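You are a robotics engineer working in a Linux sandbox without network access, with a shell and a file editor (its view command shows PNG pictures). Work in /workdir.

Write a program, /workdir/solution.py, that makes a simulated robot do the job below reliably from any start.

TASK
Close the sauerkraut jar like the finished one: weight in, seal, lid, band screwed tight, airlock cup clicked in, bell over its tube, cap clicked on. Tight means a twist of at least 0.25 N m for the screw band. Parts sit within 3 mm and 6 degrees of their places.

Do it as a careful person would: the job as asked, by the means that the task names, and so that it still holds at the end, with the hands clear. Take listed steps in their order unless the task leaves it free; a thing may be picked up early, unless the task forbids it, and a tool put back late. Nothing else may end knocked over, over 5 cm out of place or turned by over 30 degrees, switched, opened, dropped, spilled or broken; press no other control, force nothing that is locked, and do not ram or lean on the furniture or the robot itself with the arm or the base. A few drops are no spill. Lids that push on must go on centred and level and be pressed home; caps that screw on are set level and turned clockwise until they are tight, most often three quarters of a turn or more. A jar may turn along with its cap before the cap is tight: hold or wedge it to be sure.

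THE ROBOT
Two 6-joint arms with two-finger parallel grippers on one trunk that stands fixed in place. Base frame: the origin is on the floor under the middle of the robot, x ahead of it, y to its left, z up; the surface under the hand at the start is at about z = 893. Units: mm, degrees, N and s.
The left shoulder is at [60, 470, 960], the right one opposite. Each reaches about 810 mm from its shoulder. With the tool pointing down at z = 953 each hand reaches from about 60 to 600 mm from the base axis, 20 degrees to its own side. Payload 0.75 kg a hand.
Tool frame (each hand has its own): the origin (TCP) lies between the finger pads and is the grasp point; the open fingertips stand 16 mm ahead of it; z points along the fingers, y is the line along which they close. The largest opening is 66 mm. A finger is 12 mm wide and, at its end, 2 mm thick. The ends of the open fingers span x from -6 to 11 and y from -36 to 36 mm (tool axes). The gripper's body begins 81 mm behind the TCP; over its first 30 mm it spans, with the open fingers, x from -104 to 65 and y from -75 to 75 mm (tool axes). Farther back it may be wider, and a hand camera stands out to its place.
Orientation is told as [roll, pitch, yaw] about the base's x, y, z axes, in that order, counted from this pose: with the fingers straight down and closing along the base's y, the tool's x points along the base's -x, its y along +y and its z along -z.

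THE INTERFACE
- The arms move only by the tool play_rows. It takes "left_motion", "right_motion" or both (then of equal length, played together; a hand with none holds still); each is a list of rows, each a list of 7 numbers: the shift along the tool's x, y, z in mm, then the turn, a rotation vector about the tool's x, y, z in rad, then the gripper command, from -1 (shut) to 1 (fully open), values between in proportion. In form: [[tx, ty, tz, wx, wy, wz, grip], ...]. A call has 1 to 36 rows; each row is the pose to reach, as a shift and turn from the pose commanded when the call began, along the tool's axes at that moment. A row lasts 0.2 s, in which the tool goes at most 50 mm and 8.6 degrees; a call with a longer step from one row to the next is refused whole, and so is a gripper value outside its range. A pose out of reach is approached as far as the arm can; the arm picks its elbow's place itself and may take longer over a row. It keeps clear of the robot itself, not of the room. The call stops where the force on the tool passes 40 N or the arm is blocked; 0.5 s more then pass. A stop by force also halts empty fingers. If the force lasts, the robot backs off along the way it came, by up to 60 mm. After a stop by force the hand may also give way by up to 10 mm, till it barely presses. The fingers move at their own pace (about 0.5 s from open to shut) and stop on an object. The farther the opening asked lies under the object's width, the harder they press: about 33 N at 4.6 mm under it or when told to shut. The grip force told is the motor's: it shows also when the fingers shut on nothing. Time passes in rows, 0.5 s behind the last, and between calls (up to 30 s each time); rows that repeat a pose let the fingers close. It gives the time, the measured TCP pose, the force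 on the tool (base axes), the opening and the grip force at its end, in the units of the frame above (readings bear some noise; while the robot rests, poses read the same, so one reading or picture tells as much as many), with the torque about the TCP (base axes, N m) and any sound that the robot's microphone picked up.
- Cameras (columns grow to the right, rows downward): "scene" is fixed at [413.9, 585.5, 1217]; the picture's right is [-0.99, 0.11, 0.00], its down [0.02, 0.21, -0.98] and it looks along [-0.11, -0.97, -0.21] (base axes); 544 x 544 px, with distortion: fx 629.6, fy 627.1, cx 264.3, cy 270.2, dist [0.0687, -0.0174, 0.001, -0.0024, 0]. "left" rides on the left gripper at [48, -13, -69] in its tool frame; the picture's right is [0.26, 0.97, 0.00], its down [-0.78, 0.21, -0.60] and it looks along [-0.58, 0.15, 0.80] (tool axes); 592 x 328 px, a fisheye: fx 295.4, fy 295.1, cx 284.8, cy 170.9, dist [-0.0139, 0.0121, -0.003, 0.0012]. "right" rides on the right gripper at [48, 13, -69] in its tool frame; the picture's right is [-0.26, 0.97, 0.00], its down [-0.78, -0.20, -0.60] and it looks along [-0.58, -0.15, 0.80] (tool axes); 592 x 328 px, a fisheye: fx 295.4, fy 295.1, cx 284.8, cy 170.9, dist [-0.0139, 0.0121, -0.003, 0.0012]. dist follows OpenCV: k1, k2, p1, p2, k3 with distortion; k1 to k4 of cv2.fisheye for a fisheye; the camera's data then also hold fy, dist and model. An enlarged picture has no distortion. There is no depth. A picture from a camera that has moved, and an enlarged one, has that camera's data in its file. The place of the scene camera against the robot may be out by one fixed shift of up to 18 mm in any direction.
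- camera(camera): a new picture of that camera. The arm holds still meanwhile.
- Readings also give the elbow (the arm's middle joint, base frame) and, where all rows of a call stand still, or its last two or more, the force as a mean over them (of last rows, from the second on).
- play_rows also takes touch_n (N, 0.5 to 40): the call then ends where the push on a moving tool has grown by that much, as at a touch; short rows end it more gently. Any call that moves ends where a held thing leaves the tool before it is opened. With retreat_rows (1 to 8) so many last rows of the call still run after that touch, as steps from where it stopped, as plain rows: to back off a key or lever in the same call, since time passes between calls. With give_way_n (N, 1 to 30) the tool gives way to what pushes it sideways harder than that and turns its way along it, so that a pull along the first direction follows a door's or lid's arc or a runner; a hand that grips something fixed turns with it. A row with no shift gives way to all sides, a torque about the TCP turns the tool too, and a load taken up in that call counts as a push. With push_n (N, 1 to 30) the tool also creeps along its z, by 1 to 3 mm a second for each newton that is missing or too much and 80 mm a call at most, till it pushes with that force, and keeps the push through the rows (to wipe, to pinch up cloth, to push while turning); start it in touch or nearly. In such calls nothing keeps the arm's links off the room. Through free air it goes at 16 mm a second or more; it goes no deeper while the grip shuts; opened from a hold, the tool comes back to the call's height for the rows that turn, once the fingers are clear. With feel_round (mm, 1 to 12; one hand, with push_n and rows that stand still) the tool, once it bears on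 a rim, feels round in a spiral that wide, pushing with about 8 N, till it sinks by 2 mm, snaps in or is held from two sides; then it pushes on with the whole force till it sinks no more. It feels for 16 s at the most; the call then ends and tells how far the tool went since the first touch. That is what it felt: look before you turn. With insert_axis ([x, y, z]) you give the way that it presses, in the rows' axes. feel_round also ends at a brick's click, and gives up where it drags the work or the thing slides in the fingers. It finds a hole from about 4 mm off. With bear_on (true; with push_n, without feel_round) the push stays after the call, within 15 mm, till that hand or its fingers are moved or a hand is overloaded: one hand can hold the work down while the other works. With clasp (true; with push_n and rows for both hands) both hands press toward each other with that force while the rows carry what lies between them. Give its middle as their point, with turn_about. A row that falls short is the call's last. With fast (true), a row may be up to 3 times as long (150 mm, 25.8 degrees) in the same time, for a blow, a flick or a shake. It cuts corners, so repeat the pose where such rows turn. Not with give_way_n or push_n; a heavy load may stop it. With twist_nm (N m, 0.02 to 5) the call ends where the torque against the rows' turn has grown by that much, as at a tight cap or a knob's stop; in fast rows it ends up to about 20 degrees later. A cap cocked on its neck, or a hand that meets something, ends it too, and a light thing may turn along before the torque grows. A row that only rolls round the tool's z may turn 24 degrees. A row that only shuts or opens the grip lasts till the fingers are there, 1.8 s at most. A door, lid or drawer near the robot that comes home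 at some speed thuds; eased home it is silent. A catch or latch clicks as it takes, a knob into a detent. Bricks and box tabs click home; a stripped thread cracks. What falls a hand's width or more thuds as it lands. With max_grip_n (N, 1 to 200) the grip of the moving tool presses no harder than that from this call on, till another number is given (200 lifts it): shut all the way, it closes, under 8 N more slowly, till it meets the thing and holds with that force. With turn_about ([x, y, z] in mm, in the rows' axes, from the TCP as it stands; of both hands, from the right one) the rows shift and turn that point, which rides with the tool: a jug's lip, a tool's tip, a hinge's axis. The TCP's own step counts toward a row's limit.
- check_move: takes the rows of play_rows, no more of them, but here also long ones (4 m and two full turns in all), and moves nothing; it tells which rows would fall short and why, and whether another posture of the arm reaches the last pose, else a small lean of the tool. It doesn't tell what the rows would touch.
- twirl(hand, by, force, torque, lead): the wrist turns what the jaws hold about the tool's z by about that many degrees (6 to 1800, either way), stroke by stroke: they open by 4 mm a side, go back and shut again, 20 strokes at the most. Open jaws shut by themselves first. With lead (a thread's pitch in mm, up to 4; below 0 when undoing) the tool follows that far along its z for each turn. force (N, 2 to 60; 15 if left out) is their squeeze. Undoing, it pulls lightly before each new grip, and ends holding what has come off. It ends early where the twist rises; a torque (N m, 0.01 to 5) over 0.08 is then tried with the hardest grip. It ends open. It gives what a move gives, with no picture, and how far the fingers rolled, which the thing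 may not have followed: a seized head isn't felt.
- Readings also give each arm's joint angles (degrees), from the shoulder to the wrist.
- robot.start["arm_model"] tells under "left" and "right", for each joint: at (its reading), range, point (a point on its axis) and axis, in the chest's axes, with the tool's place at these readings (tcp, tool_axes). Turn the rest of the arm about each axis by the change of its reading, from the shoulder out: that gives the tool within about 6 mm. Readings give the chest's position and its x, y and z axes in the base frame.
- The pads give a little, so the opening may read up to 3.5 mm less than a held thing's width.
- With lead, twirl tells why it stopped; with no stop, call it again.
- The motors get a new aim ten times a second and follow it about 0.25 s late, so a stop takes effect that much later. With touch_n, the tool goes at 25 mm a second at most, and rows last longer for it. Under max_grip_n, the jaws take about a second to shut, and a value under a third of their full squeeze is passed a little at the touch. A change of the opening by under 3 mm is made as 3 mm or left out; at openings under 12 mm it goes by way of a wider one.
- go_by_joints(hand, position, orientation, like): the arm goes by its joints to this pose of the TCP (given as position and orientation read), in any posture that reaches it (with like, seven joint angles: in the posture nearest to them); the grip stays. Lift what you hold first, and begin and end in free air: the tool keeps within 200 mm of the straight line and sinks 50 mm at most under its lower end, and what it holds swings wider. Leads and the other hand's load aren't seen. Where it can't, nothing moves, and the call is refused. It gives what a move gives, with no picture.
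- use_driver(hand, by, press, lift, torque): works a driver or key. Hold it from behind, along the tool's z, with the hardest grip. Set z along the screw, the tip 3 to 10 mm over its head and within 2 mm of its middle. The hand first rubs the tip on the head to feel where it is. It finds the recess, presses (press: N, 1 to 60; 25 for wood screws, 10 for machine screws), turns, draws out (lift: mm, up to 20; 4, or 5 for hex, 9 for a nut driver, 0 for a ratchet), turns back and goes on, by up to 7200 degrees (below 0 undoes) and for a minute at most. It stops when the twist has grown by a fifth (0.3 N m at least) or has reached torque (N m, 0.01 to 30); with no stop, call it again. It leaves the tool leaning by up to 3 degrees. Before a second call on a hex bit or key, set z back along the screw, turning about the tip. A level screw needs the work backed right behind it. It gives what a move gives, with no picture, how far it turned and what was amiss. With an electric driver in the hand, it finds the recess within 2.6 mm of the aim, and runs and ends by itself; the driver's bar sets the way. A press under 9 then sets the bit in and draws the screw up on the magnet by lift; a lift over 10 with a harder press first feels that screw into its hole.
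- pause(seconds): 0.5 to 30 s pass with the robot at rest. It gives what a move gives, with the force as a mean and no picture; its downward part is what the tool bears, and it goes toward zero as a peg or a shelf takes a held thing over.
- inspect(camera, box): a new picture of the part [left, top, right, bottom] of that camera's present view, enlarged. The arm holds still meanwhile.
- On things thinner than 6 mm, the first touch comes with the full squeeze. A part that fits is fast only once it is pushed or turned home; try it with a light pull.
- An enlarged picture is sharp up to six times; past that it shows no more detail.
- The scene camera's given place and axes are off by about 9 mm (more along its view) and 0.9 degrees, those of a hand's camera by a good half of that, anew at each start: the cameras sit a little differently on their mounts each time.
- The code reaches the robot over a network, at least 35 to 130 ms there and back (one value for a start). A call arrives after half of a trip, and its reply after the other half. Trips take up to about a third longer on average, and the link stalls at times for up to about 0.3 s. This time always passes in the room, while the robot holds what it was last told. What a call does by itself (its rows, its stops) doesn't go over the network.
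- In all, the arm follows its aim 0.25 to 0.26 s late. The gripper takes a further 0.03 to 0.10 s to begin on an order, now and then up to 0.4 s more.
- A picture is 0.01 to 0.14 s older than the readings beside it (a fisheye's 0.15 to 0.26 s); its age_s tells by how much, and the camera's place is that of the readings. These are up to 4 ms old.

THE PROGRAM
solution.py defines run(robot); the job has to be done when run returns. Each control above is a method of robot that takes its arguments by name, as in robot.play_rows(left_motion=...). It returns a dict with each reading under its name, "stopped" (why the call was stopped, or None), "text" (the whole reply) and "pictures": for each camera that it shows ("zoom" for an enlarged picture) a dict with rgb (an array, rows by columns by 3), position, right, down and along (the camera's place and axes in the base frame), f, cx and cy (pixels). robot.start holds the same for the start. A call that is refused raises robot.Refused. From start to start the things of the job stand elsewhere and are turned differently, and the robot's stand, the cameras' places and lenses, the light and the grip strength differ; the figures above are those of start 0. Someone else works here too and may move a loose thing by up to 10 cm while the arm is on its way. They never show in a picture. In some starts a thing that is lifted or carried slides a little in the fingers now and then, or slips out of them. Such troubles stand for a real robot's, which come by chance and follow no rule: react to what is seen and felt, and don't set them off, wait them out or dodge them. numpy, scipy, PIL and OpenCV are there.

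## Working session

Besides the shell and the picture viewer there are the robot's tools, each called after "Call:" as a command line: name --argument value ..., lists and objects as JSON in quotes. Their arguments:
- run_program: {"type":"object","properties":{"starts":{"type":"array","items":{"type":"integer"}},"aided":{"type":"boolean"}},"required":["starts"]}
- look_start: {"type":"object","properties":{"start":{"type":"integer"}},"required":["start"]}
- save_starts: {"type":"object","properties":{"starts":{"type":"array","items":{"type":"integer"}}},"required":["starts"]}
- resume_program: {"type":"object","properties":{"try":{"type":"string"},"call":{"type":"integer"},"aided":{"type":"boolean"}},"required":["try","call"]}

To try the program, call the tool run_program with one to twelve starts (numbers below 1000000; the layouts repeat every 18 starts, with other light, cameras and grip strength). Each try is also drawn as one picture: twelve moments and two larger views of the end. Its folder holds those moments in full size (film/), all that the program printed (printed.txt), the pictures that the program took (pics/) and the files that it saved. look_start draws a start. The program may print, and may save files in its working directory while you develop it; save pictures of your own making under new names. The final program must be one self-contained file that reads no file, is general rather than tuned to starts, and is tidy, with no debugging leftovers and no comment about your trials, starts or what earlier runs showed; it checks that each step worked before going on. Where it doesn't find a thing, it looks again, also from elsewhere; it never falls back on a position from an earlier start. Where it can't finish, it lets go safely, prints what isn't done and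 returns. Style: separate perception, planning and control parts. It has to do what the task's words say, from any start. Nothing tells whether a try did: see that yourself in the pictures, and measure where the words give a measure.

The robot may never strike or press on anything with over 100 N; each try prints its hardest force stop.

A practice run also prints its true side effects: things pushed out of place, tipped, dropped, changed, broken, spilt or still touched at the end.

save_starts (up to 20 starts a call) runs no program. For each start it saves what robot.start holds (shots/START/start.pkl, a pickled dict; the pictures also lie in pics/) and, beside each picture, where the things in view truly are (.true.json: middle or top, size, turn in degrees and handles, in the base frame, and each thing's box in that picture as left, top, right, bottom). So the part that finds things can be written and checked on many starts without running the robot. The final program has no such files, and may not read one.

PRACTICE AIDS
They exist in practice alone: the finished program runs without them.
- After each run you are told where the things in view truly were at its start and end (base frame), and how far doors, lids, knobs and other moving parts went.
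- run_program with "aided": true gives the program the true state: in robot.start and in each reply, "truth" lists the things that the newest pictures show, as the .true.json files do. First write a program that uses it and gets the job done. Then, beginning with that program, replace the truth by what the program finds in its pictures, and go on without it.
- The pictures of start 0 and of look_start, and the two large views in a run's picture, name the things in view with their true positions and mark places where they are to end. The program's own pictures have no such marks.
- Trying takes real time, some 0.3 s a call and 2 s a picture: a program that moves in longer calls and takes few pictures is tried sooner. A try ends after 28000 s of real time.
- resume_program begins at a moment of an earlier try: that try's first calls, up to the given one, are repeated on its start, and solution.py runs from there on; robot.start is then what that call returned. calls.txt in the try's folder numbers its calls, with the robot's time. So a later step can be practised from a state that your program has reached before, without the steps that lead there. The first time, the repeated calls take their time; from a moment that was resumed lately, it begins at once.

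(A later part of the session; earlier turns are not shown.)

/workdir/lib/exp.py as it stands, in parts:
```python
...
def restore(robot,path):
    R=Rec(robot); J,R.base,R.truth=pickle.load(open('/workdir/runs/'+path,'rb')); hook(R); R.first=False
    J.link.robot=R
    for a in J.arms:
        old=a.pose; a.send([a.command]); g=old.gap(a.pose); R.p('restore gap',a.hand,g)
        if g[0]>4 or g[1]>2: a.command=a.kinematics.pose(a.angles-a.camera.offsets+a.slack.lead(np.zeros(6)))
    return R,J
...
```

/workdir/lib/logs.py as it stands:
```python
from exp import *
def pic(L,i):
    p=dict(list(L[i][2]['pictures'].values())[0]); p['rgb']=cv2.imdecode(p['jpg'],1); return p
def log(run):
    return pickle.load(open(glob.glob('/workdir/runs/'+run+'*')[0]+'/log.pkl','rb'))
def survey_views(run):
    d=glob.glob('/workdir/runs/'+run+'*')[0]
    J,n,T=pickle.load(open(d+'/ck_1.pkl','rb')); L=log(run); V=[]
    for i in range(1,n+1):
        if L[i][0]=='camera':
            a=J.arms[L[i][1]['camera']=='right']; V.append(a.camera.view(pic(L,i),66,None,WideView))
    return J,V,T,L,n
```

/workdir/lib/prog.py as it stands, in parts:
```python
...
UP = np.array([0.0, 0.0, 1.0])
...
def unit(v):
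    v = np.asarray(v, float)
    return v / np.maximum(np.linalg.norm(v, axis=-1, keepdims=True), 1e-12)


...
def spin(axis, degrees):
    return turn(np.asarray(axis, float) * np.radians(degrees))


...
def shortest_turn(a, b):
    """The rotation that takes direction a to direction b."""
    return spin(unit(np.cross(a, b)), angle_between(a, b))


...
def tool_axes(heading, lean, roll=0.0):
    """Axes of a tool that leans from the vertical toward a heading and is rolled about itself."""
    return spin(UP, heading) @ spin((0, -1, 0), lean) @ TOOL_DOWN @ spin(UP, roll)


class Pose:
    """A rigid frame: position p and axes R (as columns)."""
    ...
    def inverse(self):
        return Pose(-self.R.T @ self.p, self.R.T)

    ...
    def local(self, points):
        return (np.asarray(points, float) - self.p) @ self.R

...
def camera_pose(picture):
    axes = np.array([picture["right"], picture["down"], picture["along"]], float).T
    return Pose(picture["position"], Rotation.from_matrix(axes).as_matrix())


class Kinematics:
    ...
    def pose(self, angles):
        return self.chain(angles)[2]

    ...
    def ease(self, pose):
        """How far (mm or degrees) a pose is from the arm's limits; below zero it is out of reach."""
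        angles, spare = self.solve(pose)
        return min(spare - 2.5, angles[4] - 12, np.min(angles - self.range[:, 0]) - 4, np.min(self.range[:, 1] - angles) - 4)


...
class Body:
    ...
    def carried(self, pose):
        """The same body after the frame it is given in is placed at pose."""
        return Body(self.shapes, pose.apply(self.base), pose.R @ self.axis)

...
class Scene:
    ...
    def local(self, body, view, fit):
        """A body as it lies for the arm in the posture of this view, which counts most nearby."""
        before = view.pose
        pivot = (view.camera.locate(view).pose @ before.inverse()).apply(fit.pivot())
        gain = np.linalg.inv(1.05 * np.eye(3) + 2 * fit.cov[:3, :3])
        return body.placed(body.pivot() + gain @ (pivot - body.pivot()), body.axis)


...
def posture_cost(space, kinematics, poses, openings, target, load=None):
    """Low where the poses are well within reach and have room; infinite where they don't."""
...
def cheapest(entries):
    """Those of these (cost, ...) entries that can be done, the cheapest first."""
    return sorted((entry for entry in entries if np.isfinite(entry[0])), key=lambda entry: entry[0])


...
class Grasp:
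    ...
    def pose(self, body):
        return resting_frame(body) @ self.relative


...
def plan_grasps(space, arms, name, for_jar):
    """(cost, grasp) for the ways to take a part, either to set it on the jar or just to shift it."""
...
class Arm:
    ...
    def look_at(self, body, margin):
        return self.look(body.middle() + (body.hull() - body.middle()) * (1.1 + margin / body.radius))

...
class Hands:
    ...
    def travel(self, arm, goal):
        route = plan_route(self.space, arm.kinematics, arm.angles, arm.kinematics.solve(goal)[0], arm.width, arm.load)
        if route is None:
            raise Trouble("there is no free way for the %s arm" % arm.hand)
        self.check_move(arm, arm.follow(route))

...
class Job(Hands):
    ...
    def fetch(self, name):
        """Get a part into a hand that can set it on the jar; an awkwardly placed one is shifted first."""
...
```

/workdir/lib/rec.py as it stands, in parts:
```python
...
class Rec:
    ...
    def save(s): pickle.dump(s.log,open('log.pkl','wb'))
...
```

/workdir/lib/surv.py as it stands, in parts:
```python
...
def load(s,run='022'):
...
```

```bash
cd /workdir; for r in runs/031* runs/038* runs/040*; do echo "== $r"; grep -h "load bell\|lined up bell\|lowered bell\|seat bell\|TRUE bell\|TRUE cup\|grasp bell" $r/out.txt | cut -c1-150; done 2>/dev/null | grep -v "^==.*start\(22\|24\|25\)"
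```

```text
== runs/031_start0
[369]   TRUE cup [0. 0.] z [131. 196.] tilt 0 yaw -161.0
[393]   TRUE cup [0. 0.] z [130. 195.] tilt 0 yaw -161.0
[393] grasp bell 25.49 right 48.0
[411] load bell [ 0.19  0.23 -0.73] turned 0.01 sup 0.92 0.94 134 [0.18 0.11 0.08] [0.34 0.28] w 20.4
[415] load bell [-0.06  0.04  0.19] turned 0.36 sup 0.95 0.9 132 [0.16 0.12 0.07] [0.34 0.36] w 20.4
[418] load bell [-0.02 -0.01  0.02] turned 0.04 sup 0.96 0.92 132 [0.15 0.12 0.07] [0.32 0.38] w 20.4
[423] load bell [ 0.08  0.01 -0.11] turned 0.17 sup 0.51 0.58 132 [0.3  0.23 0.09] [0.38 0.37] w 20.4
[423] lowered bell 174.8 [-0.05  0.2   0.08]
[427] seat bell [-1.08 -0.49  0.19] 0.21 1.0 0.98 136
[427]   TRUE bell [-1. -1.] z [153. 184.] tilt 0 yaw 92.0
[508]   TRUE cup [-1.  1.] z [130. 195.] tilt 0 yaw -161.0
[508]   TRUE bell [-1.  0.] z [153. 184.] tilt 0 yaw 92.0
== runs/031_start10
== runs/031_start3
[703]   TRUE cup [ 101. -259.] z [-6. 41.] tilt 90 yaw 16.0
[884]   TRUE cup [ 101. -259.] z [-6. 41.] tilt 90 yaw 16.0
== runs/031_start5
[373]   TRUE cup [1. 0.] z [131. 196.] tilt 0 yaw 165.0
[395]   TRUE cup [1. 0.] z [130. 195.] tilt 0 yaw 165.0
[395] grasp bell 17.82 right 48.0
[409] load bell [-0.02 -0.28 -0.76] turned 0.1 sup 0.96 0.96 131 [0.15 0.1  0.07] [0.31 0.27] w 20.4
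[413] load bell [ 0.09 -0.05 -0.17] turned 0.05 sup 0.81 0.8 128 [0.13 0.16 0.07] [0.35 0.32] w 20.4
[416] load bell [-0.06  0.    0.1 ] turned 0.07 sup 0.76 0.76 127 [0.13 0.16 0.07] [0.32 0.35] w 20.4
[424] load bell [ 0.06  0.   -0.12] turned 0.11 sup 0.47 0.54 127 [0.27 0.35 0.1 ] [0.36 0.43] w 20.4
[424] lowered bell 175.3 [-0.55  0.26  0.13]
[428] seat bell [-0.85 -0.28 -0.16] 0.13 1.0 1.0 141
[428]   TRUE bell [1. 1.] z [153. 184.] tilt 0 yaw 153.0
[482]   TRUE cup [1. 0.] z [130. 195.] tilt 0 yaw 165.0
[482]   TRUE bell [0. 1.] z [153. 184.] tilt 0 yaw 145.0
== runs/031_start8
[363]   TRUE cup [-1. -1.] z [131. 196.] tilt 0 yaw 103.0
[386]   TRUE cup [-1. -1.] z [130. 195.] tilt 0 yaw 103.0
[386] grasp bell 6.99 left 24.0
[402] load bell [ 0.29  0.58 -0.68] turned 0.29 sup 0.99 1.0 127 [0.14 0.13 0.16] [0.24 0.24] w 19.9
[406] load bell [-0.74 -0.11  0.25] turned 1.14 sup 0.98 0.97 123 [0.2  0.15 0.22] [0.26 0.32] w 19.5
[409] load bell [ 0.05 -0.01 -0.1 ] turned 0.12 sup 0.98 0.97 124 [0.21 0.15 0.22] [0.25 0.31] w 19.5
[418] load bell [0.04 0.01 0.05] turned 0.25 sup 0.59 0.69 123 [0.26 0.18 0.24] [0.36 0.38] w 19.5
[418] lowered bell 175.3 [0.2  0.5  0.02]
[422] seat bell [ 0.69  0.05 -0.92] 0.27 0.99 0.94 138
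[422]   TRUE bell [ 0. -1.] z [153. 184.] tilt 0 yaw -158.0
[553]   TRUE cup [ 0. -1.] z [130. 195.] tilt 0 yaw 103.0
[553]   TRUE bell [0. 0.] z [153. 184.] tilt 0 yaw -158.0
== runs/031_start9
== runs/038_start10
[405]   TRUE cup [-1.  0.] z [130. 195.] tilt 0 yaw 80.0
[405] grasp bell 9.65 left 30.0
[425] load bell [ 0.32  1.19 -0.35] turned 0.33 sup 0.88 0.9 109 w 20.2
[429] load bell [-0.04 -0.03 -0.01] turned 0.11 sup 0.99 0.96 110 w 20.2
[437] lined up bell [-0.02 -0.86  0.65] [0.0] 8
[438] load bell [ 0. -0.  0.] turned 0.09 sup 0.98 0.96 109 w 20.2
[442] load bell [-0.01 -0.05  0.  ] turned 0.17 sup 0.57 0.66 110 w 20.2
[442] lowered bell 175.8 [-0.57  0.3  -0.08] 0.27
[446] seat bell [-0.06 -0.05 -1.09] 0.34 1.0 0.97 134
[446]   TRUE bell [-1.  1.] z [153. 184.] tilt 0 yaw -94.0
[496]   TRUE cup [-1.  0.] z [130. 195.] tilt 0 yaw 80.0
[496]   TRUE bell [-2.  1.] z [153. 184.] tilt 0 yaw -94.0
== runs/038_start3
[371]   TRUE cup [0. 0.] z [130. 195.] tilt 0 yaw 137.0
[371] grasp bell 14.16 left 42.0
[385] load bell [-0.2   0.3  -0.25] turned 0.18 sup 0.99 0.98 107 w 19.7
[389] load bell [-0.07 -0.01  0.01] turned 0.24 sup 0.98 0.98 108 w 19.7
[395] lined up bell [ 0.11  0.22 -0.05] [0.0] 6
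[396] load bell [-0.02  0.01  0.  ] turned 0.08 sup 0.93 0.95 107 w 19.7
[400] load bell [ 0.14  0.09 -0.04] turned 0.57 sup 0.48 0.59 107 w 19.7
[400] lowered bell 175.3 [ 0.63  0.22 -0.1 ] 0.49
[404] seat bell [ 0.9   1.08 -0.3 ] 0.23 0.99 0.99 137
[404]   TRUE bell [1. 1.] z [153. 184.] tilt 0 yaw 71.0
[457]   TRUE cup [-1.  0.] z [130. 195.] tilt 0 yaw 137.0
[457]   TRUE bell [1. 1.] z [153. 184.] tilt 0 yaw 73.0
== runs/038_start8
[425]   TRUE cup [-1.  0.] z [130. 195.] tilt 0 yaw 121.0
[425] grasp bell 6.99 left 24.0
[436] load bell [-0.61  0.02 -0.62] turned 0.26 sup 0.99 0.99 111 w 19.9
[440] load bell [-0.1 -0.  -0. ] turned 0.46 sup 0.97 0.95 112 w 19.9
[444] lined up bell [ 0.18 -0.07  0.16] [0.0] 6
[445] load bell [ 0.02  0.01 -0.  ] turned 0.11 sup 0.98 0.95 112 w 19.9
[450] load bell [ 0.02 -0.03  0.  ] turned 0.07 sup 0.52 0.62 113 w 19.9
[450] lowered bell 175.3 [-0.32  1.42 -3.22] 0.63
[454] seat bell [-9.33 14.94 -2.83] 11.24 0.33 0.33 141
[460] seat bell [2.33 3.26 3.09] 5.42 1.0 0.84 173
[460]   TRUE bell [0. 3.] z [153. 184.] tilt 0 yaw -73.0
[528]   TRUE cup [-1.  0.] z [130. 195.] tilt 0 yaw 123.0
[528]   TRUE bell [-1.  2.] z [153. 184.] tilt 0 yaw -63.0
== runs/038_start9
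[355]   TRUE cup [0. 1.] z [130. 195.] tilt 0 yaw 134.0
[355] grasp bell 6.01 left 24.0
[372] load bell [0.14 1.03 0.07] turned 0.18 sup 0.95 0.95 119 w 20.4
[376] load bell [-0.05  0.06 -0.03] turned 0.08 sup 0.93 0.94 119 w 20.4
[382] lined up bell [ 0.08  0.31 -0.06] [0.0] 6
[383] load bell [ 0.04 -0.01  0.  ] turned 0.1 sup 0.95 0.95 119 w 20.4
[387] load bell [ 0.01  0.04 -0.02] turned 0.15 sup 0.58 0.69 118 w 20.4
[387] lowered bell 173.8 [-0.52  0.13  0.42] 0.39
[391] seat bell [-0.06 -0.11 -0.69] 0.29 0.94 0.91 122
[391]   TRUE bell [0. 0.] z [153. 184.] tilt 0 yaw -172.0
[460]   TRUE cup [0. 0.] z [130. 195.] tilt 0 yaw 134.0
[460]   TRUE bell [ 0. -1.] z [153. 184.] tilt 0 yaw -172.0
== runs/040_start20
[399]   TRUE cup [0. 0.] z [130. 195.] tilt 0 yaw 90.0
[399] grasp bell 6.0 left 24.0
[411] load bell [-0.06  1.4  -0.3 ] turned 0.28 sup 1.0 0.99 119 w 20.2
[415] load bell [-0.02  0.02  0.  ] turned 0.1 sup 0.87 0.83 119 w 20.2
[423] lined up bell [-0.89  0.39  1.17]
[424] load bell [-0.02 -0.   -0.  ] turned 0.04 sup 0.92 0.86 119 w 20.2
[427] load bell [-0.23  0.03  0.03] turned 0.8 sup 0.52 0.57 118 w 20.2
[427] lowered bell 174.8 [ 0.73 -0.    1.25] 1.01
[431] seat bell [ 0.02  0.27 -0.7 ] 0.45 0.97 0.97 159
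[431]   TRUE bell [-1.  0.] z [153. 184.] tilt 0 yaw 11.0
[497]   TRUE cup [0. 0.] z [130. 195.] tilt 0 yaw 90.0
[497]   TRUE bell [-1.  0.] z [153. 184.] tilt 0 yaw 14.0
== runs/040_start29
[407]   TRUE cup [0. 1.] z [130. 195.] tilt 0 yaw 65.0
[407] grasp bell 8.47 left 30.0
[426] load bell [-0.46 -0.24 -0.25] turned 0.52 sup 0.88 0.91 113 w 20.3
[430] load bell [ 0.02 -0.03 -0.04] turned 0.24 sup 0.98 0.95 112 w 20.3
[438] lined up bell [-0.65  0.38  0.28]
[439] load bell [0.01 0.01 0.  ] turned 0.04 sup 0.98 0.96 112 w 20.3
[443] load bell [ 0.11  0.02 -0.02] turned 0.37 sup 0.59 0.65 114 w 20.3
[443] lowered bell 174.3 [-0.25  0.87  0.63] 0.79
[447] seat bell [ 0.32  0.38 -0.5 ] 0.33 0.94 0.89 143
[447]   TRUE bell [1. 2.] z [153. 184.] tilt 0 yaw 39.0
[508]   TRUE cup [0. 1.] z [130. 195.] tilt 0 yaw 66.0
[508]   TRUE bell [-1.  1.] z [153. 184.] tilt 0 yaw 57.0
== runs/040_start35
[364]   TRUE cup [1. 0.] z [130. 195.] tilt 0 yaw 61.0
[379] load bell [-0.16 -0.19 -0.28] turned 0.15 sup 0.92 0.92 89 w 19.6
[381] load bell [-0.04 -0.07  0.02] turned 0.38 sup 0.97 0.97 89 w 19.6
[387] grasp bell 13.59 right 42.0
[403] load bell [-0.74 -0.87 -0.16] turned 0.51 sup 0.98 0.97 112 w 19.6
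[407] load bell [ 0.01  0.04 -0.03] turned 0.17 sup 0.98 0.97 110 w 19.6
[413] lined up bell [-0.3   0.16  0.62]
[414] load bell [-0.01 -0.01  0.01] turned 0.08 sup 0.98 0.96 110 w 19.6
[416] load bell [ 0.02  0.02 -0.  ] turned 0.07 sup 0.54 0.62 110 w 19.6
[416] lowered bell 174.8 [ 0.27 -0.15  0.62] 0.12
[420] seat bell [ 0.29 -0.42 -0.56] 0.34 0.94 0.96 124
[420]   TRUE bell [ 0. -2.] z [153. 184.] tilt 0 yaw 32.0
[478]   TRUE cup [ 0. -1.] z [130. 195.] tilt 0 yaw 62.0
[478]   TRUE bell [-3.  1.] z [153. 184.] tilt 0 yaw 39.0
```

```bash
cd /workdir; cat > t.py <<'EOT'
import sys; sys.path.insert(0,'lib')
from logs import *
for run,a in (('040_start35',416),('040_start29',443),('040_start20',427),('038_start8',450),('038_start3',400)):
    L=log(run); print(run)
    for i in range(a,len(L)):
        T={t['name']:t for t in L[i][2].get('truth') or []}
        if 'airlock bell' in T and 'sauerkraut jar' in T and L[i][0] in('inspect','camera') or i==len(L)-1 and 'airlock bell' in T:
            b,j,c=T['airlock bell'],T['sauerkraut jar'],T.get('airlock cup')
            print('  ',i,L[i][0],'jar',j['centre'],j['tilt'],'bell',np.array(b['centre'])-j['centre'],b['yaw'],'cup',c and np.array(c['centre'])-j['centre'],c and c['yaw'])
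EOT
python3 t.py; sed -n '/^\[420\] seat/,$p' runs/040_start35/out.txt | cut -c1-170
```

```text
040_start35
   416 inspect jar [381.0, -76.0, 955.0] 0 bell [  0.  -1. 128.] 32.0 cup [  1.   0. 100.] 61.0
   420 inspect jar [381.0, -76.0, 955.0] 0 bell [  0.  -2. 106.] 32.0 cup [  1.   0. 100.] 61.0
   424 inspect jar [381.0, -76.0, 955.0] 0 bell [  0.  -2. 106.] 32.0 cup [  1.   0. 100.] 61.0
   426 inspect jar [381.0, -76.0, 955.0] 0 bell [  0.  -2. 106.] 32.0 cup [  1.   0. 100.] 61.0
   436 inspect jar [381.0, -76.0, 955.0] 0 bell [  0.  -2. 106.] 32.0 cup [  1.   0. 100.] 61.0
   438 inspect jar [381.0, -76.0, 955.0] 0 bell [  0.  -2. 106.] 32.0 cup [  1.   0. 100.] 61.0
   440 inspect jar [381.0, -76.0, 955.0] 0 bell [  0.  -2. 106.] 32.0 cup [  1.   0. 100.] 61.0
   442 inspect jar [381.0, -76.0, 955.0] 0 bell [  0.  -2. 106.] 32.0 cup [  1.   0. 100.] 61.0
   449 inspect jar [381.0, -76.0, 955.0] 0 bell [  0.  -2. 106.] 32.0 cup [  1.   0. 100.] 61.0
   451 inspect jar [381.0, -76.0, 956.0] 0 bell [  0.  -2. 105.] 32.0 cup [ 1.  0. 99.] 62.0
   456 inspect jar [381.0, -76.0, 955.0] 0 bell [  0.  -3. 106.] 32.0 cup [  1.   0. 100.] 61.0
   459 inspect jar [381.0, -76.0, 955.0] 0 bell [  0.  -3. 106.] 32.0 cup [  1.   0. 100.] 61.0
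   461 inspect jar [381.0, -76.0, 955.0] 0 bell [  0.  -3. 106.] 32.0 cup [  1.   0. 100.] 61.0
   478 play_rows jar [379.0, -74.0, 955.0] 0 bell [ -3.   1. 106.] 39.0 cup [  0.  -1. 100.] 62.0
040_start29
   443 inspect jar [412.0, 102.0, 955.0] 0 bell [  0.   2. 128.] 39.0 cup [  0.   1. 100.] 65.0
   447 inspect jar [412.0, 102.0, 955.0] 0 bell [  1.   2. 106.] 39.0 cup [  0.   1. 100.] 65.0
   450 inspect jar [412.0, 102.0, 955.0] 0 bell [  1.   2. 106.] 39.0 cup [  0.   1. 100.] 65.0
   452 inspect jar [412.0, 102.0, 955.0] 0 bell [  1.   2. 106.] 39.0 cup [  0.   1. 100.] 65.0
   467 inspect jar [412.0, 102.0, 955.0] 0 bell [  1.   2. 106.] 39.0 cup [  0.   1. 100.] 65.0
   469 inspect jar [412.0, 102.0, 955.0] 0 bell [  1.   2. 106.] 39.0 cup [  0.   1. 100.] 65.0
   471 inspect jar [412.0, 102.0, 955.0] 0 bell [  1.   2. 106.] 39.0 cup [  0.   1. 100.] 65.0
   473 inspect jar [412.0, 102.0, 955.0] 0 bell [  1.   2. 106.] 39.0 cup [  0.   1. 100.] 65.0
   480 inspect jar [412.0, 102.0, 955.0] 0 bell [  1.   2. 106.] 39.0 cup [  0.   1. 100.] 65.0
   482 inspect jar [413.0, 102.0, 956.0] 1 bell [  1.   0. 105.] 39.0 cup [ 1.  0. 99.] 65.0
   487 inspect jar [412.0, 102.0, 955.0] 0 bell [ -2.   3. 106.] 34.0 cup [  0.   1. 100.] 65.0
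   489 inspect jar [412.0, 102.0, 955.0] 0 bell [ -2.   3. 106.] 34.0 cup [  0.   1. 100.] 65.0
   491 inspect jar [412.0, 102.0, 955.0] 0 bell [ -2.   3. 106.] 34.0 cup [  0.   1. 100.] 65.0
   508 play_rows jar [413.0, 102.0, 955.0] 0 bell [ -1.   1. 106.] 57.0 cup [  0.   1. 100.] 66.0
040_start20
   427 inspect jar [445.0, 128.0, 955.0] 0 bell [ -1.   1. 130.] 11.0 cup [  0.   0. 100.] 90.0
   431 inspect jar [445.0, 128.0, 955.0] 0 bell [ -1.   0. 106.] 11.0 cup [  0.   0. 100.] 90.0
   434 inspect jar [445.0, 128.0, 955.0] 0 bell [ -1.   0. 106.] 11.0 cup [  0.   0. 100.] 90.0
   436 inspect jar [445.0, 128.0, 955.0] 0 bell [ -1.   0. 106.] 11.0 cup [  0.   0. 100.] 90.0
   445 inspect jar [445.0, 128.0, 955.0] 0 bell [ -1.   0. 106.] 11.0 cup [  0.   0. 100.] 90.0
   447 inspect jar [445.0, 128.0, 955.0] 0 bell [ -1.   0. 106.] 11.0 cup [  0.   0. 100.] 90.0
   449 inspect jar [445.0, 128.0, 955.0] 0 bell [ -1.   0. 106.] 11.0 cup [  0.   0. 100.] 90.0
   451 inspect jar [445.0, 128.0, 955.0] 0 bell [ -1.   0. 106.] 11.0 cup [  0.   0. 100.] 90.0
   458 inspect jar [445.0, 128.0, 955.0] 0 bell [ -1.   0. 106.] 11.0 cup [  0.   0. 100.] 90.0
   460 inspect jar [445.0, 128.0, 956.0] 0 bell [  0.   0. 105.] 11.0 cup [ 1. -1. 99.] 90.0
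   463 inspect jar [445.0, 128.0, 955.0] 0 bell [ -1.   0. 106.] 11.0 cup [  0.   0. 100.] 90.0
   465 inspect jar [445.0, 128.0, 955.0] 0 bell [ -1.   0. 106.] 11.0 cup [  0.   0. 100.] 90.0
   467 inspect jar [445.0, 128.0, 955.0] 0 bell [ -1.   0. 106.] 11.0 cup [  0.   0. 100.] 90.0
   474 inspect jar [445.0, 128.0, 955.0] 0 bell [ -1.   0. 106.] 11.0 cup [  0.   0. 100.] 90.0
   477 inspect jar [446.0, 126.0, 956.0] 1 bell [  0.  -2. 106.] 11.0 cup [  1.  -2. 100.] 90.0
   482 inspect jar [445.0, 128.0, 955.0] 0 bell [ -1.   0. 106.] 14.0 cup [  0.   0. 100.] 90.0
   484 inspect jar [445.0, 128.0, 955.0] 0 bell [ -1.   0. 106.] 14.0 cup [  0.   0. 100.] 90.0
   486 inspect jar [445.0, 128.0, 955.0] 0 bell [ -1.   0. 106.] 14.0 cup [  0.   0. 100.] 90.0
   497 play_rows jar [445.0, 128.0, 955.0] 0 bell [ -1.   0. 106.] 14.0 cup [  0.   0. 100.] 90.0
038_start8
   450 inspect jar [401.0, 106.0, 955.0] 0 bell [ -1.   2. 125.] -165.0 cup [ -1.   0. 100.] 121.0
   454 inspect jar [386.0, 122.0, 955.0] 0 bell [  0.   3. 106.] -73.0 cup [  0.   0. 100.] 123.0
   456 inspect jar [386.0, 122.0, 955.0] 0 bell [  0.   3. 106.] -73.0 cup [  0.   0. 100.] 123.0
   457 inspect jar [386.0, 122.0, 955.0] 0 bell [  0.   3. 106.] -73.0 cup [  0.   0. 100.] 123.0
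   459 inspect jar [386.0, 122.0, 955.0] 0 bell [  0.   3. 106.] -73.0 cup [  0.   0. 100.] 123.0
   460 inspect jar [386.0, 122.0, 955.0] 0 bell [  0.   3. 106.] -73.0 cup [  0.   0. 100.] 123.0
   463 inspect jar [386.0, 122.0, 955.0] 0 bell [  0.   3. 106.] -73.0 cup [  0.   0. 100.] 123.0
   464 inspect jar [386.0, 122.0, 955.0] 0 bell [  0.   3. 106.] -73.0 cup [  0.   0. 100.] 123.0
   465 camera jar [386.0, 122.0, 955.0] 0 bell [  0.   3. 106.] -73.0 cup [  0.   0. 100.] 123.0
   467 camera jar [386.0, 122.0, 955.0] 0 bell [  0.   3. 106.] -73.0 cup [  0.   0. 100.] 123.0
   469 camera jar [386.0, 122.0, 955.0] 0 bell [  0.   3. 106.] -73.0 cup [  0.   0. 100.] 123.0
   471 inspect jar [386.0, 122.0, 955.0] 0 bell [  0.   3. 106.] -73.0 cup [  0.   0. 100.] 123.0
   474 inspect jar [386.0, 122.0, 955.0] 0 bell [  0.   3. 106.] -73.0 cup [  0.   0. 100.] 123.0
   476 inspect jar [386.0, 122.0, 955.0] 0 bell [  0.   3. 106.] -73.0 cup [  0.   0. 100.] 123.0
   488 inspect jar [386.0, 122.0, 955.0] 0 bell [  0.   3. 106.] -73.0 cup [  0.   0. 100.] 123.0
   490 inspect jar [386.0, 122.0, 955.0] 0 bell [  0.   3. 106.] -73.0 cup [  0.   0. 100.] 123.0
   492 inspect jar [386.0, 122.0, 955.0] 0 bell [  0.   3. 106.] -73.0 cup [  0.   0. 100.] 123.0
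   494 inspect jar [386.0, 122.0, 955.0] 0 bell [  0.   3. 106.] -73.0 cup [  0.   0. 100.] 123.0
   501 inspect jar [386.0, 122.0, 955.0] 0 bell [  0.   3. 106.] -73.0 cup [  0.   0. 100.] 123.0
   506 inspect jar [387.0, 121.0, 956.0] 1 bell [  1.   3. 105.] -73.0 cup [ 1.  0. 99.] 123.0
   511 inspect jar [387.0, 122.0, 955.0] 0 bell [ -1.   2. 106.] -63.0 cup [ -1.   0. 100.] 123.0
   513 inspect jar [387.0, 122.0, 955.0] 0 bell [ -1.   2. 106.] -63.0 cup [ -1.   0. 100.] 123.0
   515 inspect jar [387.0, 122.0, 955.0] 0 bell [ -1.   2. 106.] -63.0 cup [ -1.   0. 100.] 123.0
   528 play_rows jar [387.0, 122.0, 955.0] 0 bell [ -1.   2. 106.] -63.0 cup [ -1.   0. 100.] 123.0
038_start3
   400 inspect jar [423.0, 115.0, 955.0] 0 bell [  0.   0. 129.] 71.0 cup [  0.   0. 100.] 137.0
   404 inspect jar [423.0, 115.0, 955.0] 0 bell [  1.   1. 106.] 71.0 cup [  0.   0. 100.] 137.0
   407 inspect jar [423.0, 115.0, 955.0] 0 bell [  1.   1. 106.] 71.0 cup [  0.   0. 100.] 137.0
   409 inspect jar [423.0, 115.0, 955.0] 0 bell [  1.   1. 106.] 71.0 cup [  0.   0. 100.] 137.0
   416 inspect jar [423.0, 115.0, 955.0] 0 bell [  1.   1. 106.] 71.0 cup [  0.   0. 100.] 137.0
   418 inspect jar [423.0, 115.0, 955.0] 0 bell [  1.   1. 106.] 71.0 cup [  0.   0. 100.] 137.0
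   420 inspect jar [423.0, 115.0, 955.0] 0 bell [  1.   1. 106.] 71.0 cup [  0.   0. 100.] 137.0
   422 inspect jar [423.0, 115.0, 955.0] 0 bell [  1.   1. 106.] 71.0 cup [  0.   0. 100.] 137.0
   427 inspect jar [423.0, 115.0, 955.0] 0 bell [  1.   1. 106.] 71.0 cup [  0.   0. 100.] 137.0
   430 inspect jar [424.0, 115.0, 956.0] 1 bell [  2.  -1. 105.] 71.0 cup [ 1. -1. 99.] 137.0
   435 inspect jar [424.0, 115.0, 955.0] 0 bell [  1.   1. 106.] 73.0 cup [  0.   0. 100.] 137.0
   437 inspect jar [424.0, 115.0, 955.0] 0 bell [  1.   1. 106.] 73.0 cup [  0.   0. 100.] 137.0
   439 inspect jar [424.0, 115.0, 955.0] 0 bell [  1.   1. 106.] 73.0 cup [  0.   0. 100.] 137.0
   457 play_rows jar [424.0, 115.0, 955.0] 0 bell [  1.   1. 106.] 73.0 cup [ -1.   0. 100.] 137.0
[420] seat bell [ 0.29 -0.42 -0.56] 0.34 0.94 0.96 124
[420] CHECKPOINT 7 420
[420] TIME 563.7 687.0 wall 725.26 cpu 76.28 table 893.41
[420]   ERR jar [-1.89 -2.27  0.45] [0. 0. 1.] tilt 0
[420]   TRUE bell [ 0. -2.] z [153. 184.] tilt 0 yaw 32.0
[420] grasp cap 16.54 left 48.0
[424] aim cap [0.16 1.18 0.94] tilt 0.37 sup 0.87 0.65 171 [0.11 0.39 0.14]
[426] aim cap [-0.26  0.45  0.56] tilt 0.42 sup 0.83 0.63 201 [0.07 0.23 0.1 ]
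[434] grip 0.56 40.0 12.8
[436] load cap [ 0.43 -1.19 -0.46] turned 0.22 sup 0.71 0.75 151 w 40.0
[438] aim jar [ 0.77 -1.08 -0.13] tilt 0.67 sup 0.94 0.53 138 [0.2  0.12 0.15]
[440] load cap [-0.06 -0.05 -0.02] turned 0.24 sup 0.83 0.85 149 w 40.0
[442] aim jar [ 0.64 -0.56 -0.25] tilt 0.38 sup 0.9 0.61 84 [0.14 0.17 0.19]
[448] lined up cap [-0.96 -0.01  0.13]
[449] load cap [ 0.02 -0.1   0.02] turned 0.17 sup 0.8 0.83 151 w 40.0
[451] load cap [-0.03  0.05 -0.02] turned 0.2 sup 0.82 0.84 149 w 40.0
[451] lowered cap 186.8 [-0.07  0.93 -0.03] 0.19
[456] seat cap [-0.01  0.19  1.32] 0.42 0.95 0.7 150
[456] pressing right 15.0
[459] aim jar [-0.72  1.25  0.83] tilt 0.69 sup 0.82 0.67 340 [0.09 0.07 0.14]
[461] aim jar [ 0.07  0.37 -0.33] tilt 0.58 sup 0.77 0.59 412 [0.08 0.07 0.12]
[470] press cap 4 [-0.3  -1.8   0.15] [0.6, 0.5, 2.3] None
[471] press cap 8 [ 0.02 -1.37 -0.26] [0.7, 0.3, 6.7] None
[472] press cap 12 [-0.3  -1.69 -0.35] [1.7, 3.5, 13.9] None
[473] press cap 16 [ 0.1  -1.74 -0.93] [5.4, 5.5, 20.0] None
[474] EVENT play_rows ['heard: snap'] None
[474] press cap 20 [ 0.3  -1.83 -1.43] [1.2, 0.4, 18.3] None
[477] CHECKPOINT 8 477
[477] TIME 753.1 784.5 wall 818.72 cpu 82.06 table 893.28
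[477]   ERR jar [ 0.53 -4.08  0.89] [0. 0. 1.] tilt 0
[477]   TRUE cap [ 0. -1.] z [185. 197.] tilt 0 yaw -147.0
[478] UNDONE []
[478] TIME 753.1 788.6 wall 820.58 cpu 82.11 table 893.28
[478]   ERR jar [ 0.53 -4.08  0.89] [0. 0. 1.] tilt 0
[478]   TRUE weight [0. 0.] z [ 90. 116.] tilt 0 yaw 92.0
[478]   TRUE seal [-1.  0.] z [118. 127.] tilt 0 yaw -143.0
[478]   TRUE lid [ 0. -1.] z [122. 144.] tilt 0 yaw 175.0
[478]   TRUE band [0. 0.] z [113. 132.] tilt 0 yaw 83.0
[478]   TRUE cup [ 0. -1.] z [130. 195.] tilt 0 yaw 62.0
[478]   TRUE bell [-3.  1.] z [153. 184.] tilt 0 yaw 39.0
[478]   TRUE cap [ 0. -1.] z [185. 197.] tilt 0 yaw -147.0
```

```bash
cd /workdir; cat lg.py; python3 lg.py 040_start35 468 478; python3 lg.py 040_start29 496 508; python3 lg.py 040_start20 488 497;  grep -h "lowered cap\|lined up cap" runs/040*/out.txt runs/038*/out.txt
```

```text
import sys,pickle,glob,numpy as np
sys.path.insert(0,'/workdir/lib')
d=glob.glob('/workdir/runs/'+sys.argv[1]+'*')[0]; L=pickle.load(open(d+'/log.pkl','rb'))
base=int(sys.argv[4]) if len(sys.argv)>4 else 0
for i in range(int(sys.argv[2]),int(sys.argv[3])+1):
    n,kw,r=L[i-base]
    if n!='play_rows': print(i,n); continue
    h='left' if 'left_motion' in kw else 'right'; rows=kw[h+'_motion']
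    o=[l[:150] for l in r['text'].split('\n') if not l.startswith(('left','right','chest','time_s'))]
    print(i,h[0],len(rows),np.round(rows[-1],2).tolist(),r[h+'_position'],[x for k,x in enumerate(r[h+'_joint angles']) if k!=2],r[h+'_contact_force'],r[h+'_grip_width'],o if any('short' in x or 'stop' in x or 'heard' in x for x in o) else '')
468 r 6 [1.39, 0.59, 3.04, 0.01, -0.0, -0.0, -1.0] [384.7, -70.4, 1109.2] [50.9, 23.1, 49.9, 0.1, 90.9, 0.8] [4.1, 4.8, 0.6] 0.0 
469 r 4 [0.25, 0.69, 2.28, -0.01, 0.01, -0.0, -1.0] [383.2, -71.0, 1108.9] [50.7, 23.0, 49.8, 0.7, 91.3, 0.5] [-0.6, -1.3, -2.6] 0.0 
470 r 4 [1.81, -0.05, 5.96, 0.0, 0.02, 0.0, -1.0] [382.3, -72.0, 1108.8] [50.7, 23.0, 49.8, 0.7, 91.7, 0.5] [0.6, 0.5, 2.3] 0.0 
471 r 4 [1.72, -0.11, 5.91, 0.0, 0.02, 0.0, -1.0] [382.6, -71.6, 1108.4] [50.7, 23.0, 49.9, 0.7, 91.5, 0.5] [0.7, 0.3, 6.7] 0.0 
472 r 4 [1.74, -0.11, 5.93, 0.0, 0.02, 0.0, -1.0] [382.3, -71.9, 1108.3] [50.7, 23.0, 49.9, 0.7, 91.6, 0.5] [1.7, 3.5, 13.9] 0.0 
473 r 4 [1.67, -0.11, 5.88, 0.0, 0.02, 0.0, -1.0] [382.7, -71.9, 1107.7] [50.7, 23.1, 49.9, 0.6, 91.6, 0.5] [5.4, 5.5, 20.0] 0.0 
474 r 4 [1.63, -0.07, 5.88, 0.0, 0.02, 0.0, -1.0] [382.9, -72.0, 1107.2] [50.7, 23.0, 50.1, 0.6, 91.4, 0.6] [1.2, 0.4, 18.3] 0.0 ['heard: snap']
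475 r 4 [-7.04, 0.49, -29.96, -0.0, -0.08, -0.0, -1.0] [382.2, -71.6, 1111.1] [50.8, 23.1, 49.2, 0.6, 92.0, 0.6] [-4.0, -6.1, -4.4] 0.0 
476 r 7 [-6.44, 0.21, -20.73, 0.01, -0.0, -0.0, -1.0] [382.6, -70.6, 1134.8] [50.8, 25.8, 40.0, 0.6, 98.1, 0.6] [-7.9, -9.4, -8.1] 0.0 
477 r 2 [0.0, 0.0, 0.0, 0.0, 0.0, 0.0, 1.0] [382.6, -70.6, 1135.1] [50.8, 25.9, 39.9, 0.6, 98.2, 0.6] [-2.8, -3.8, -3.7] 65.9 
478 r 17 [327.53, -91.41, -121.28, 0.09, 0.25, 0.53, 1.0] [231.1, -399.1, 1157.4] [22.0, -30.9, 99.6, 0.5, 108.7, 2.5] [1.6, 0.8, 4.3] 65.9 
496 l 4 [-0.0, -0.0, 0.0, -0.0, 0.0, 0.0, -1.0] [412.6, 97.3, 1112.9] [46.7, 23.0, 49.2, -0.1, 91.7, 1.3] [2.5, -3.1, 0.1] 0.0 
497 l 4 [-0.14, 0.27, 0.01, 0.0, -0.0, -0.0, -1.0] [412.7, 96.2, 1115.0] [46.6, 23.0, 48.9, 0.0, 91.6, 1.3] [8.2, -8.4, 6.2] 0.0 
498 l 6 [1.7, -0.48, 3.61, -0.0, 0.0, 0.0, -1.0] [413.2, 97.2, 1109.4] [46.6, 22.8, 50.2, -0.3, 90.8, 1.3] [2.5, -3.7, 0.8] 0.0 
499 l 4 [0.28, -0.01, 2.23, 0.0, 0.01, -0.0, -1.0] [412.9, 97.2, 1109.3] [46.6, 22.7, 50.4, -0.2, 90.8, 1.3] [6.5, -5.6, 4.0] 0.0 
500 l 4 [1.84, 0.02, 5.97, -0.0, 0.02, -0.0, -1.0] [412.7, 97.6, 1109.1] [46.6, 22.7, 50.4, -0.1, 90.9, 1.3] [8.3, -8.2, 9.7] 0.0 
501 l 4 [1.79, 0.07, 5.94, -0.0, 0.02, -0.0, -1.0] [412.9, 97.6, 1108.9] [46.6, 22.6, 50.6, -0.1, 90.6, 1.3] [8.3, -7.6, 14.9] 0.0 
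502 l 4 [1.79, 0.06, 5.94, -0.0, 0.02, -0.0, -1.0] [411.8, 99.0, 1109.0] [46.6, 22.5, 50.6, -0.1, 91.2, 1.3] [-4.3, 5.4, 5.8] 0.0 
503 l 4 [1.61, 0.06, 5.82, -0.0, 0.02, -0.0, -1.0] [412.5, 98.8, 1108.5] [46.5, 22.7, 50.5, 0.0, 91.1, 1.3] [5.2, -6.2, 19.8] 0.0 
504 l 4 [1.72, 0.06, 5.92, -0.0, 0.02, -0.0, -1.0] [412.0, 99.6, 1107.9] [46.4, 22.8, 50.4, 0.1, 91.4, 1.3] [1.7, -1.6, 20.6] 0.0 ['heard: snap']
505 l 4 [-7.21, -0.26, -29.99, 0.0, -0.09, 0.0, -1.0] [412.0, 98.2, 1108.2] [46.5, 22.7, 50.4, 0.2, 91.2, 1.3] [-4.3, 1.6, -4.3] 0.0 
506 l 7 [-6.22, -0.29, -20.64, -0.0, 0.0, 0.0, -1.0] [411.9, 98.9, 1135.1] [46.5, 25.2, 41.0, 0.0, 97.8, 1.2] [-10.1, 9.8, -9.5] 0.0 
507 l 2 [0.0, 0.0, 0.0, 0.0, 0.0, 0.0, 1.0] [413.3, 98.6, 1135.1] [46.5, 25.3, 41.0, -0.2, 97.4, 1.2] [3.2, -3.3, 4.2] 65.7 
508 l 16 [317.93, 83.45, -122.17, -0.07, 0.25, -0.45, 1.0] [230.5, 397.0, 1160.9] [22.5, -30.6, 98.7, 0.6, 109.5, 3.4] [-0.6, 0.2, -0.5] 65.7 
488 l 4 [-0.37, 0.5, 1.35, 0.0, 0.0, -0.0, -1.0] [443.2, 126.4, 1120.0] [40.2, 20.4, 52.7, 4.4, 87.3, -0.3] [-4.6, 4.5, -6.3] 0.0 
489 l 5 [2.11, -0.0, 3.69, -0.0, 0.0, 0.0, -1.0] [443.9, 126.0, 1114.7] [40.2, 20.3, 53.9, 4.4, 86.2, -0.3] [13.2, -10.0, 8.7] 0.0 
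490 l 4 [2.47, 0.47, 6.06, -0.0, 0.02, -0.0, -1.0] [443.7, 126.0, 1114.5] [40.2, 20.1, 54.3, 4.4, 86.0, -0.3] [8.7, -6.1, 6.8] 0.0 
491 l 4 [2.45, 0.46, 6.05, 0.0, 0.02, -0.0, -1.0] [443.0, 126.4, 1114.0] [40.2, 20.1, 54.3, 4.3, 86.2, -0.3] [7.6, -6.5, 9.8] 0.0 
492 l 4 [2.34, 0.43, 6.0, 0.0, 0.02, -0.0, -1.0] [442.5, 126.7, 1113.7] [40.2, 20.0, 54.6, 4.4, 86.1, -0.3] [4.0, -4.3, 11.7] 0.0 
493 l 4 [2.35, 0.48, 6.0, -0.0, 0.02, -0.0, -1.0] [441.9, 127.1, 1112.9] [40.2, 20.0, 54.6, 4.3, 86.3, -0.2] [7.6, -6.0, 18.3] 0.0 ['heard: snap']
494 l 4 [-8.49, -1.85, -24.53, -0.0, -0.07, 0.0, -1.0] [441.8, 127.4, 1116.6] [40.2, 20.0, 54.0, 4.3, 86.7, -0.2] [-1.6, 1.9, -3.9] 0.0 
495 l 7 [-7.76, -1.52, -18.24, 0.0, 0.01, 0.01, -1.0] [442.9, 125.5, 1139.6] [40.2, 22.6, 45.3, 4.6, 92.5, -0.3] [2.9, -2.5, 3.6] 0.0 
496 l 2 [0.0, 0.0, 0.0, 0.0, 0.0, 0.0, 1.0] [443.6, 125.0, 1138.5] [40.2, 22.6, 45.6, 4.6, 92.2, -0.3] [7.8, -7.1, 6.7] 65.9 
497 l 16 [308.47, 46.68, -140.04, -0.08, 0.28, -0.36, 1.0] [222.9, 389.9, 1164.6] [21.7, -31.5, 98.6, 4.3, 109.8, 2.5] [1.0, 0.5, 4.1] 65.9 
[457] lined up cap [ 0.44 -0.46 -0.02]
[460] lowered cap 186.8 [-0.37  0.7   3.8 ] 9.42
[473] lined up cap [-0.09  0.46 -0.73]
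[477] lowered cap 186.8 [ 1.16 -0.47  0.67] 2.47
[479] lined up cap [-0.27 -0.41 -0.07]
[482] lowered cap 186.8 [ 0.64 -0.2   1.62] 0.27
[448] lined up cap [-0.96 -0.01  0.13]
[451] lowered cap 186.8 [-0.07  0.93 -0.03] 0.19
[469] lined up cap [ 0.36  0.06 -0.29] [0.0, np.float64(1.6487085820795073)] 9
[472] lowered cap 186.8 [-0.8  -0.26 -0.35] 0.93
[426] lined up cap [-0.11  0.01  0.36] [0.0, np.float64(1.7252159799990807)] 7
[430] lowered cap 186.8 [ 0.18 -0.41  0.77] 0.88
[500] lined up cap [0.25 0.88 0.9 ] [0.0, np.float64(4.8615152097212615)] 7
[506] lowered cap 186.8 [ 0.13 -0.68  1.42] 1.83
[431] lined up cap [0.28 0.42 0.3 ] [0.0, np.float64(5.448130717248507)] 7
[434] lowered cap 186.8 [-1.42  0.78  0.23] 1.93
```

```bash
cd /workdir; grep CHECKPOINT runs/040_start20/out.txt; cat > solution.py <<'EOT'
import sys
sys.path.insert(0,'/workdir/lib')
from exp import *
def run(robot):
    R,J=restore(robot,'040_start20/ck_6.pkl')
    try:
        arm=J.fetch('bell'); k=arm.kinematics
        eye=np.array(robot.start.get('pictures',{}).get('scene',{}).get('position',[413.9,585.5,1217]))
        sc=R.camera(camera='scene')['pictures']['scene']; eye=np.array(sc['position']); al=np.array(sc['along']); R.p(eye,al)
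        best=[]
        for d in (250,300,350,400):
          for dz in (0,40,80):
            foot=eye+d*al+dz*UP; ax=unit(foot-eye)
            for a in range(0,360,15):
                Rr=spin(ax,a)@shortest_turn(arm.load.axis,ax); p=Pose(foot-Rr@arm.load.base,Rr)
                best.append((posture_cost(J.space,k,[p],arm.width,(),arm.load)+d/50,p,foot))
        c,p,foot=cheapest(best)[0]; J.travel(arm,p)
        q=camera_pose(sc).local(foot); px=np.array([sc['cx'],sc['cy']])+sc['f']*q[:2]/q[2]
        R.inspect(camera='scene',box=[int(px[0]-70),int(px[1]-70),int(px[0]+70),int(px[1]+70)])
    except Exception: R.p(traceback.format_exc())
    R.save()
EOT
```

```text
[104] CHECKPOINT 1 104
[142] CHECKPOINT 2 142
[194] CHECKPOINT 3 194
[262] CHECKPOINT 4 262
[346] CHECKPOINT 5 346
[399] CHECKPOINT 6 399
[431] CHECKPOINT 7 431
[496] CHECKPOINT 8 496
```

Call:
resume_program --try "040_start20" --call 399 --aided true

```text
start 20: the program ran to its end; ended at 638 s after 21 calls; force stops 0; side effects: pk bell is still touched; picture: runs/042_start20/film.png
truly, at the start (base frame, mm): sauerkraut jar middle [474.0, 123.0, 955.0], turned -103.0 degrees; pickle weight middle [414.0, 32.0, 906.0], turned 76.0 degrees; jar seal middle [445.0, -48.0, 898.0], turned -55.0 degrees; airlock lid middle [629.0, -13.0, 904.0], turned 102.0 degrees; airlock bell middle [347.0, 107.0, 908.0], turned 0.0 degrees; screw band middle [370.0, 182.0, 902.0], turned -134.0 degrees; airlock cup middle [578.0, 337.0, 910.0], turned -103.0 degrees; dust cap middle [499.0, 21.0, 899.0], turned -137.0 degrees; airlock stand middle [440.0, 242.0, 903.0], turned -135.0 degrees; finished kraut jar middle [601.0, 205.0, 992.0], turned -90.0 degrees
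truly, at the end (base frame, mm): sauerkraut jar middle [445.0, 128.0, 955.0], turned -98.0 degrees; pickle weight middle [445.0, 126.0, 996.0], turned 45.0 degrees; jar seal middle [445.0, 128.0, 1016.0], turned -35.0 degrees; airlock lid middle [445.0, 128.0, 1026.0], turned 122.0 degrees; airlock bell middle [348.0, 109.0, 927.0], turned 1.0 degrees; screw band middle [445.0, 128.0, 1016.0], turned 63.0 degrees; airlock cup middle [445.0, 128.0, 1055.0], turned 90.0 degrees; dust cap middle [499.0, 21.0, 899.0], turned -137.0 degrees; airlock stand middle [440.0, 242.0, 903.0], turned -135.0 degrees; finished kraut jar middle [601.0, 205.0, 992.0], turned -90.0 degrees; top baking drawer middle [554.0, 139.0, 743.0], slid to 0.0 (shut 0.0, open 392.0); batter jug middle [703.0, 124.0, 943.0], turned 155.0 degrees; waffle iron dial middle [700.0, -24.0, 929.0], turned to 0.0 degrees (shut 0.0, open 90.0); second baking drawer middle [554.0, 139.0, 563.0], slid to 0.0 (shut 0.0, open 392.0); waffle iron lid middle [720.0, -126.0, 982.0], turned to -0.0 degrees (shut 0.0, open 100.0)
truly, parts that move: waffle iron lid turns from 0 (shut) to 100 (open) degrees: -0 at the start, -0 to -0 on the way, -0 at the end; top baking drawer slides from 0 (shut) to 392 (open) mm: 0 at the start, 0 to 0 on the way, 0 at the end; vacuum pump knob slides from 0 (shut) to 26 (open) mm: -0 at the start, -0 to -0 on the way, -0 at the end; vacuum canister lid turns from 0 (shut) to 102 (open) degrees: -0 at the start, -0 to -0 on the way, -0 at the end; second baking drawer slides from 0 (shut) to 392 (open) mm: 0 at the start, 0 to 0 on the way, 0 at the end; waffle iron dial turns from 0 (shut) to 90 (open) degrees: 0 at the start, 0 to 0 on the way, 0 at the end
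```

```bash
cd /workdir; tail -12 runs/042_start20/out.txt | cut -c1-200; ls runs/042_start20/pics | tail -4
```

```text
[401] grasp bell 6.0 left 24.0
[404] aim bell [ 0.11 -0.9   0.27] tilt 0.46 sup 0.96 0.95 141 [0.19 0.19 0.29]
[406] aim bell [-0.33 -0.21  0.62] tilt 0.36 sup 0.94 0.94 176 [0.11 0.11 0.15]
[417] grip 0.6 20.3 10.7
[419] load bell [0.35 1.74 0.16] turned 0.75 sup 0.99 0.98 126 w 20.3
[420] [  47.1 -797.6 1322.8] [ 0.39  0.87 -0.28]
[420] Traceback (most recent call last):
  File "solution.py", line 17, in run
    c,p,foot=cheapest(best)[0]; J.travel(arm,p)
             ~~~~~~~~~~~~~~^^^
IndexError: list index out of range

465_zoom.json
465_zoom.png
466_scene.json
466_scene.png
```

```bash
cd /workdir; cat > solution.py <<'EOT'
import sys
sys.path.insert(0,'/workdir/lib')
from exp import *
def run(robot):
    R,J=restore(robot,'040_start20/ck_6.pkl')
    try:
        arm=J.fetch('bell'); k=arm.kinematics; o=J.arms[1]
        best=[]
        for lean in (100,115,130):
          for h in (60,75):
           for y in (-60,-20):
            po=Pose((330,y,1200),tool_axes(h,lean,0))
            if o.kinematics.ease(po)<2: continue
            cam=po@o.camera.mount
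            for d in (170,210):
              for off in (0,.25,.5):
                foot=cam.p+d*unit(cam.R[:,2]-off*cam.R[:,1]*.8); ax=unit(foot-cam.p)
                for a in range(0,360,15):
                    Rr=spin(ax,a)@shortest_turn(arm.load.axis,ax); p=Pose(foot-Rr@arm.load.base,Rr)
                    best.append((posture_cost(J.space,k,[p],arm.width,(),arm.load)+d/50+off,p,po,foot))
        R.p(len(best))
        c,p,po,foot=cheapest(best)[0]; J.travel(arm,p); J.travel(o,po)
        b=arm.load.carried(arm.pose); v=o.look_at(b,14); cv2.imwrite('bell.png',v.rgb[...,::-1])
    except Exception: R.p(traceback.format_exc())
    R.save()
EOT
cat > t.py <<'EOT'
import sys; sys.path.insert(0,'lib')
from logs import *
J,n,T=pickle.load(open('runs/040_start20/ck_6.pkl','rb'))
c,g=plan_grasps(J.space,J.arms,'bell',True)[0]; arm=g.arm; arm.load=g.body.carried(g.pose(g.body).inverse()); k=arm.kinematics; o=J.arms[1]
best=[]
for lean in (100,115,130):
          for h in (60,75):
           for y in (-60,-20):
            po=Pose((330,y,1200),tool_axes(h,lean,0))
            print(lean,h,y,o.kinematics.ease(po))
            if o.kinematics.ease(po)<2: continue
            cam=po@o.camera.mount
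            for d in (170,210):
              for off in (0,.25,.5):
                foot=cam.p+d*unit(cam.R[:,2]-off*cam.R[:,1]*.8); ax=unit(foot-cam.p)
                for a in range(0,360,15):
                    Rr=spin(ax,a)@shortest_turn(arm.load.axis,ax); p=Pose(foot-Rr@arm.load.base,Rr)
                    best.append((posture_cost(J.space,k,[p],20,(),arm.load)+d/50+off,p,po,foot))
print(len(best),[(c,p.p,po.p) for c,p,po,f in cheapest(best)[:2]])
EOT
python3 t.py
```

```text
100 60 -60 1.7041745846856884
100 60 -20 -5.907070427454613
100 75 -60 29.574130374317754
100 75 -20 25.809968703783113
115 60 -60 -3.272036099361543
115 60 -20 -7.362459837708371
115 75 -60 19.80960797764834
115 75 -20 16.535544179507497
130 60 -60 -5.072904778843537
130 60 -20 -7.853357651110002
130 75 -60 11.284196967328796
130 75 -20 8.51410197768999
864 [(3.65, array([ 373.10484957,   52.13862271, 1266.52738699]), array([ 330.,  -60., 1200.])), (3.65, array([ 372.58698648,   52.34772095, 1266.54311062]), array([ 330.,  -60., 1200.]))]
```

Call:
resume_program --try "040_start20" --call 399 --aided true

```text
start 20: the program ran to its end; ended at 647 s after 20 calls; force stops 0; side effects: pk bell is still touched; picture: runs/043_start20/film.png
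truly, at the start (base frame, mm): sauerkraut jar middle [474.0, 123.0, 955.0], turned -103.0 degrees; pickle weight middle [414.0, 32.0, 906.0], turned 76.0 degrees; jar seal middle [445.0, -48.0, 898.0], turned -55.0 degrees; airlock lid middle [629.0, -13.0, 904.0], turned 102.0 degrees; airlock bell middle [347.0, 107.0, 908.0], turned 0.0 degrees; screw band middle [370.0, 182.0, 902.0], turned -134.0 degrees; airlock cup middle [578.0, 337.0, 910.0], turned -103.0 degrees; dust cap middle [499.0, 21.0, 899.0], turned -137.0 degrees; airlock stand middle [440.0, 242.0, 903.0], turned -135.0 degrees; finished kraut jar middle [601.0, 205.0, 992.0], turned -90.0 degrees
truly, at the end (base frame, mm): sauerkraut jar middle [445.0, 128.0, 955.0], turned -98.0 degrees; pickle weight middle [445.0, 126.0, 996.0], turned 45.0 degrees; airlock lid middle [445.0, 128.0, 1026.0], turned 122.0 degrees; airlock bell middle [367.0, 27.0, 1256.0], turned -51.0 degrees; screw band middle [445.0, 128.0, 1016.0], turned 63.0 degrees; airlock cup middle [445.0, 128.0, 1055.0], turned 90.0 degrees; dust cap middle [499.0, 21.0, 899.0], turned -137.0 degrees; finished kraut jar middle [601.0, 205.0, 992.0], turned -90.0 degrees; airlock stand middle [440.0, 242.0, 903.0], turned -135.0 degrees; waffle iron lid middle [720.0, -126.0, 982.0], turned to -0.0 degrees (shut 0.0, open 100.0); waffle iron dial middle [700.0, -24.0, 929.0], turned to 0.0 degrees (shut 0.0, open 90.0)
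truly, parts that move: waffle iron dial turns from 0 (shut) to 90 (open) degrees: 0 at the start, 0 to 0 on the way, 0 at the end; waffle iron lid turns from 0 (shut) to 100 (open) degrees: -0 at the start, -0 to -0 on the way, -0 at the end; top baking drawer slides from 0 (shut) to 392 (open) mm: 0 at the start, 0 to 0 on the way, 0 at the end; second baking drawer slides from 0 (shut) to 392 (open) mm: 0 at the start, 0 to 0 on the way, 0 at the end
```

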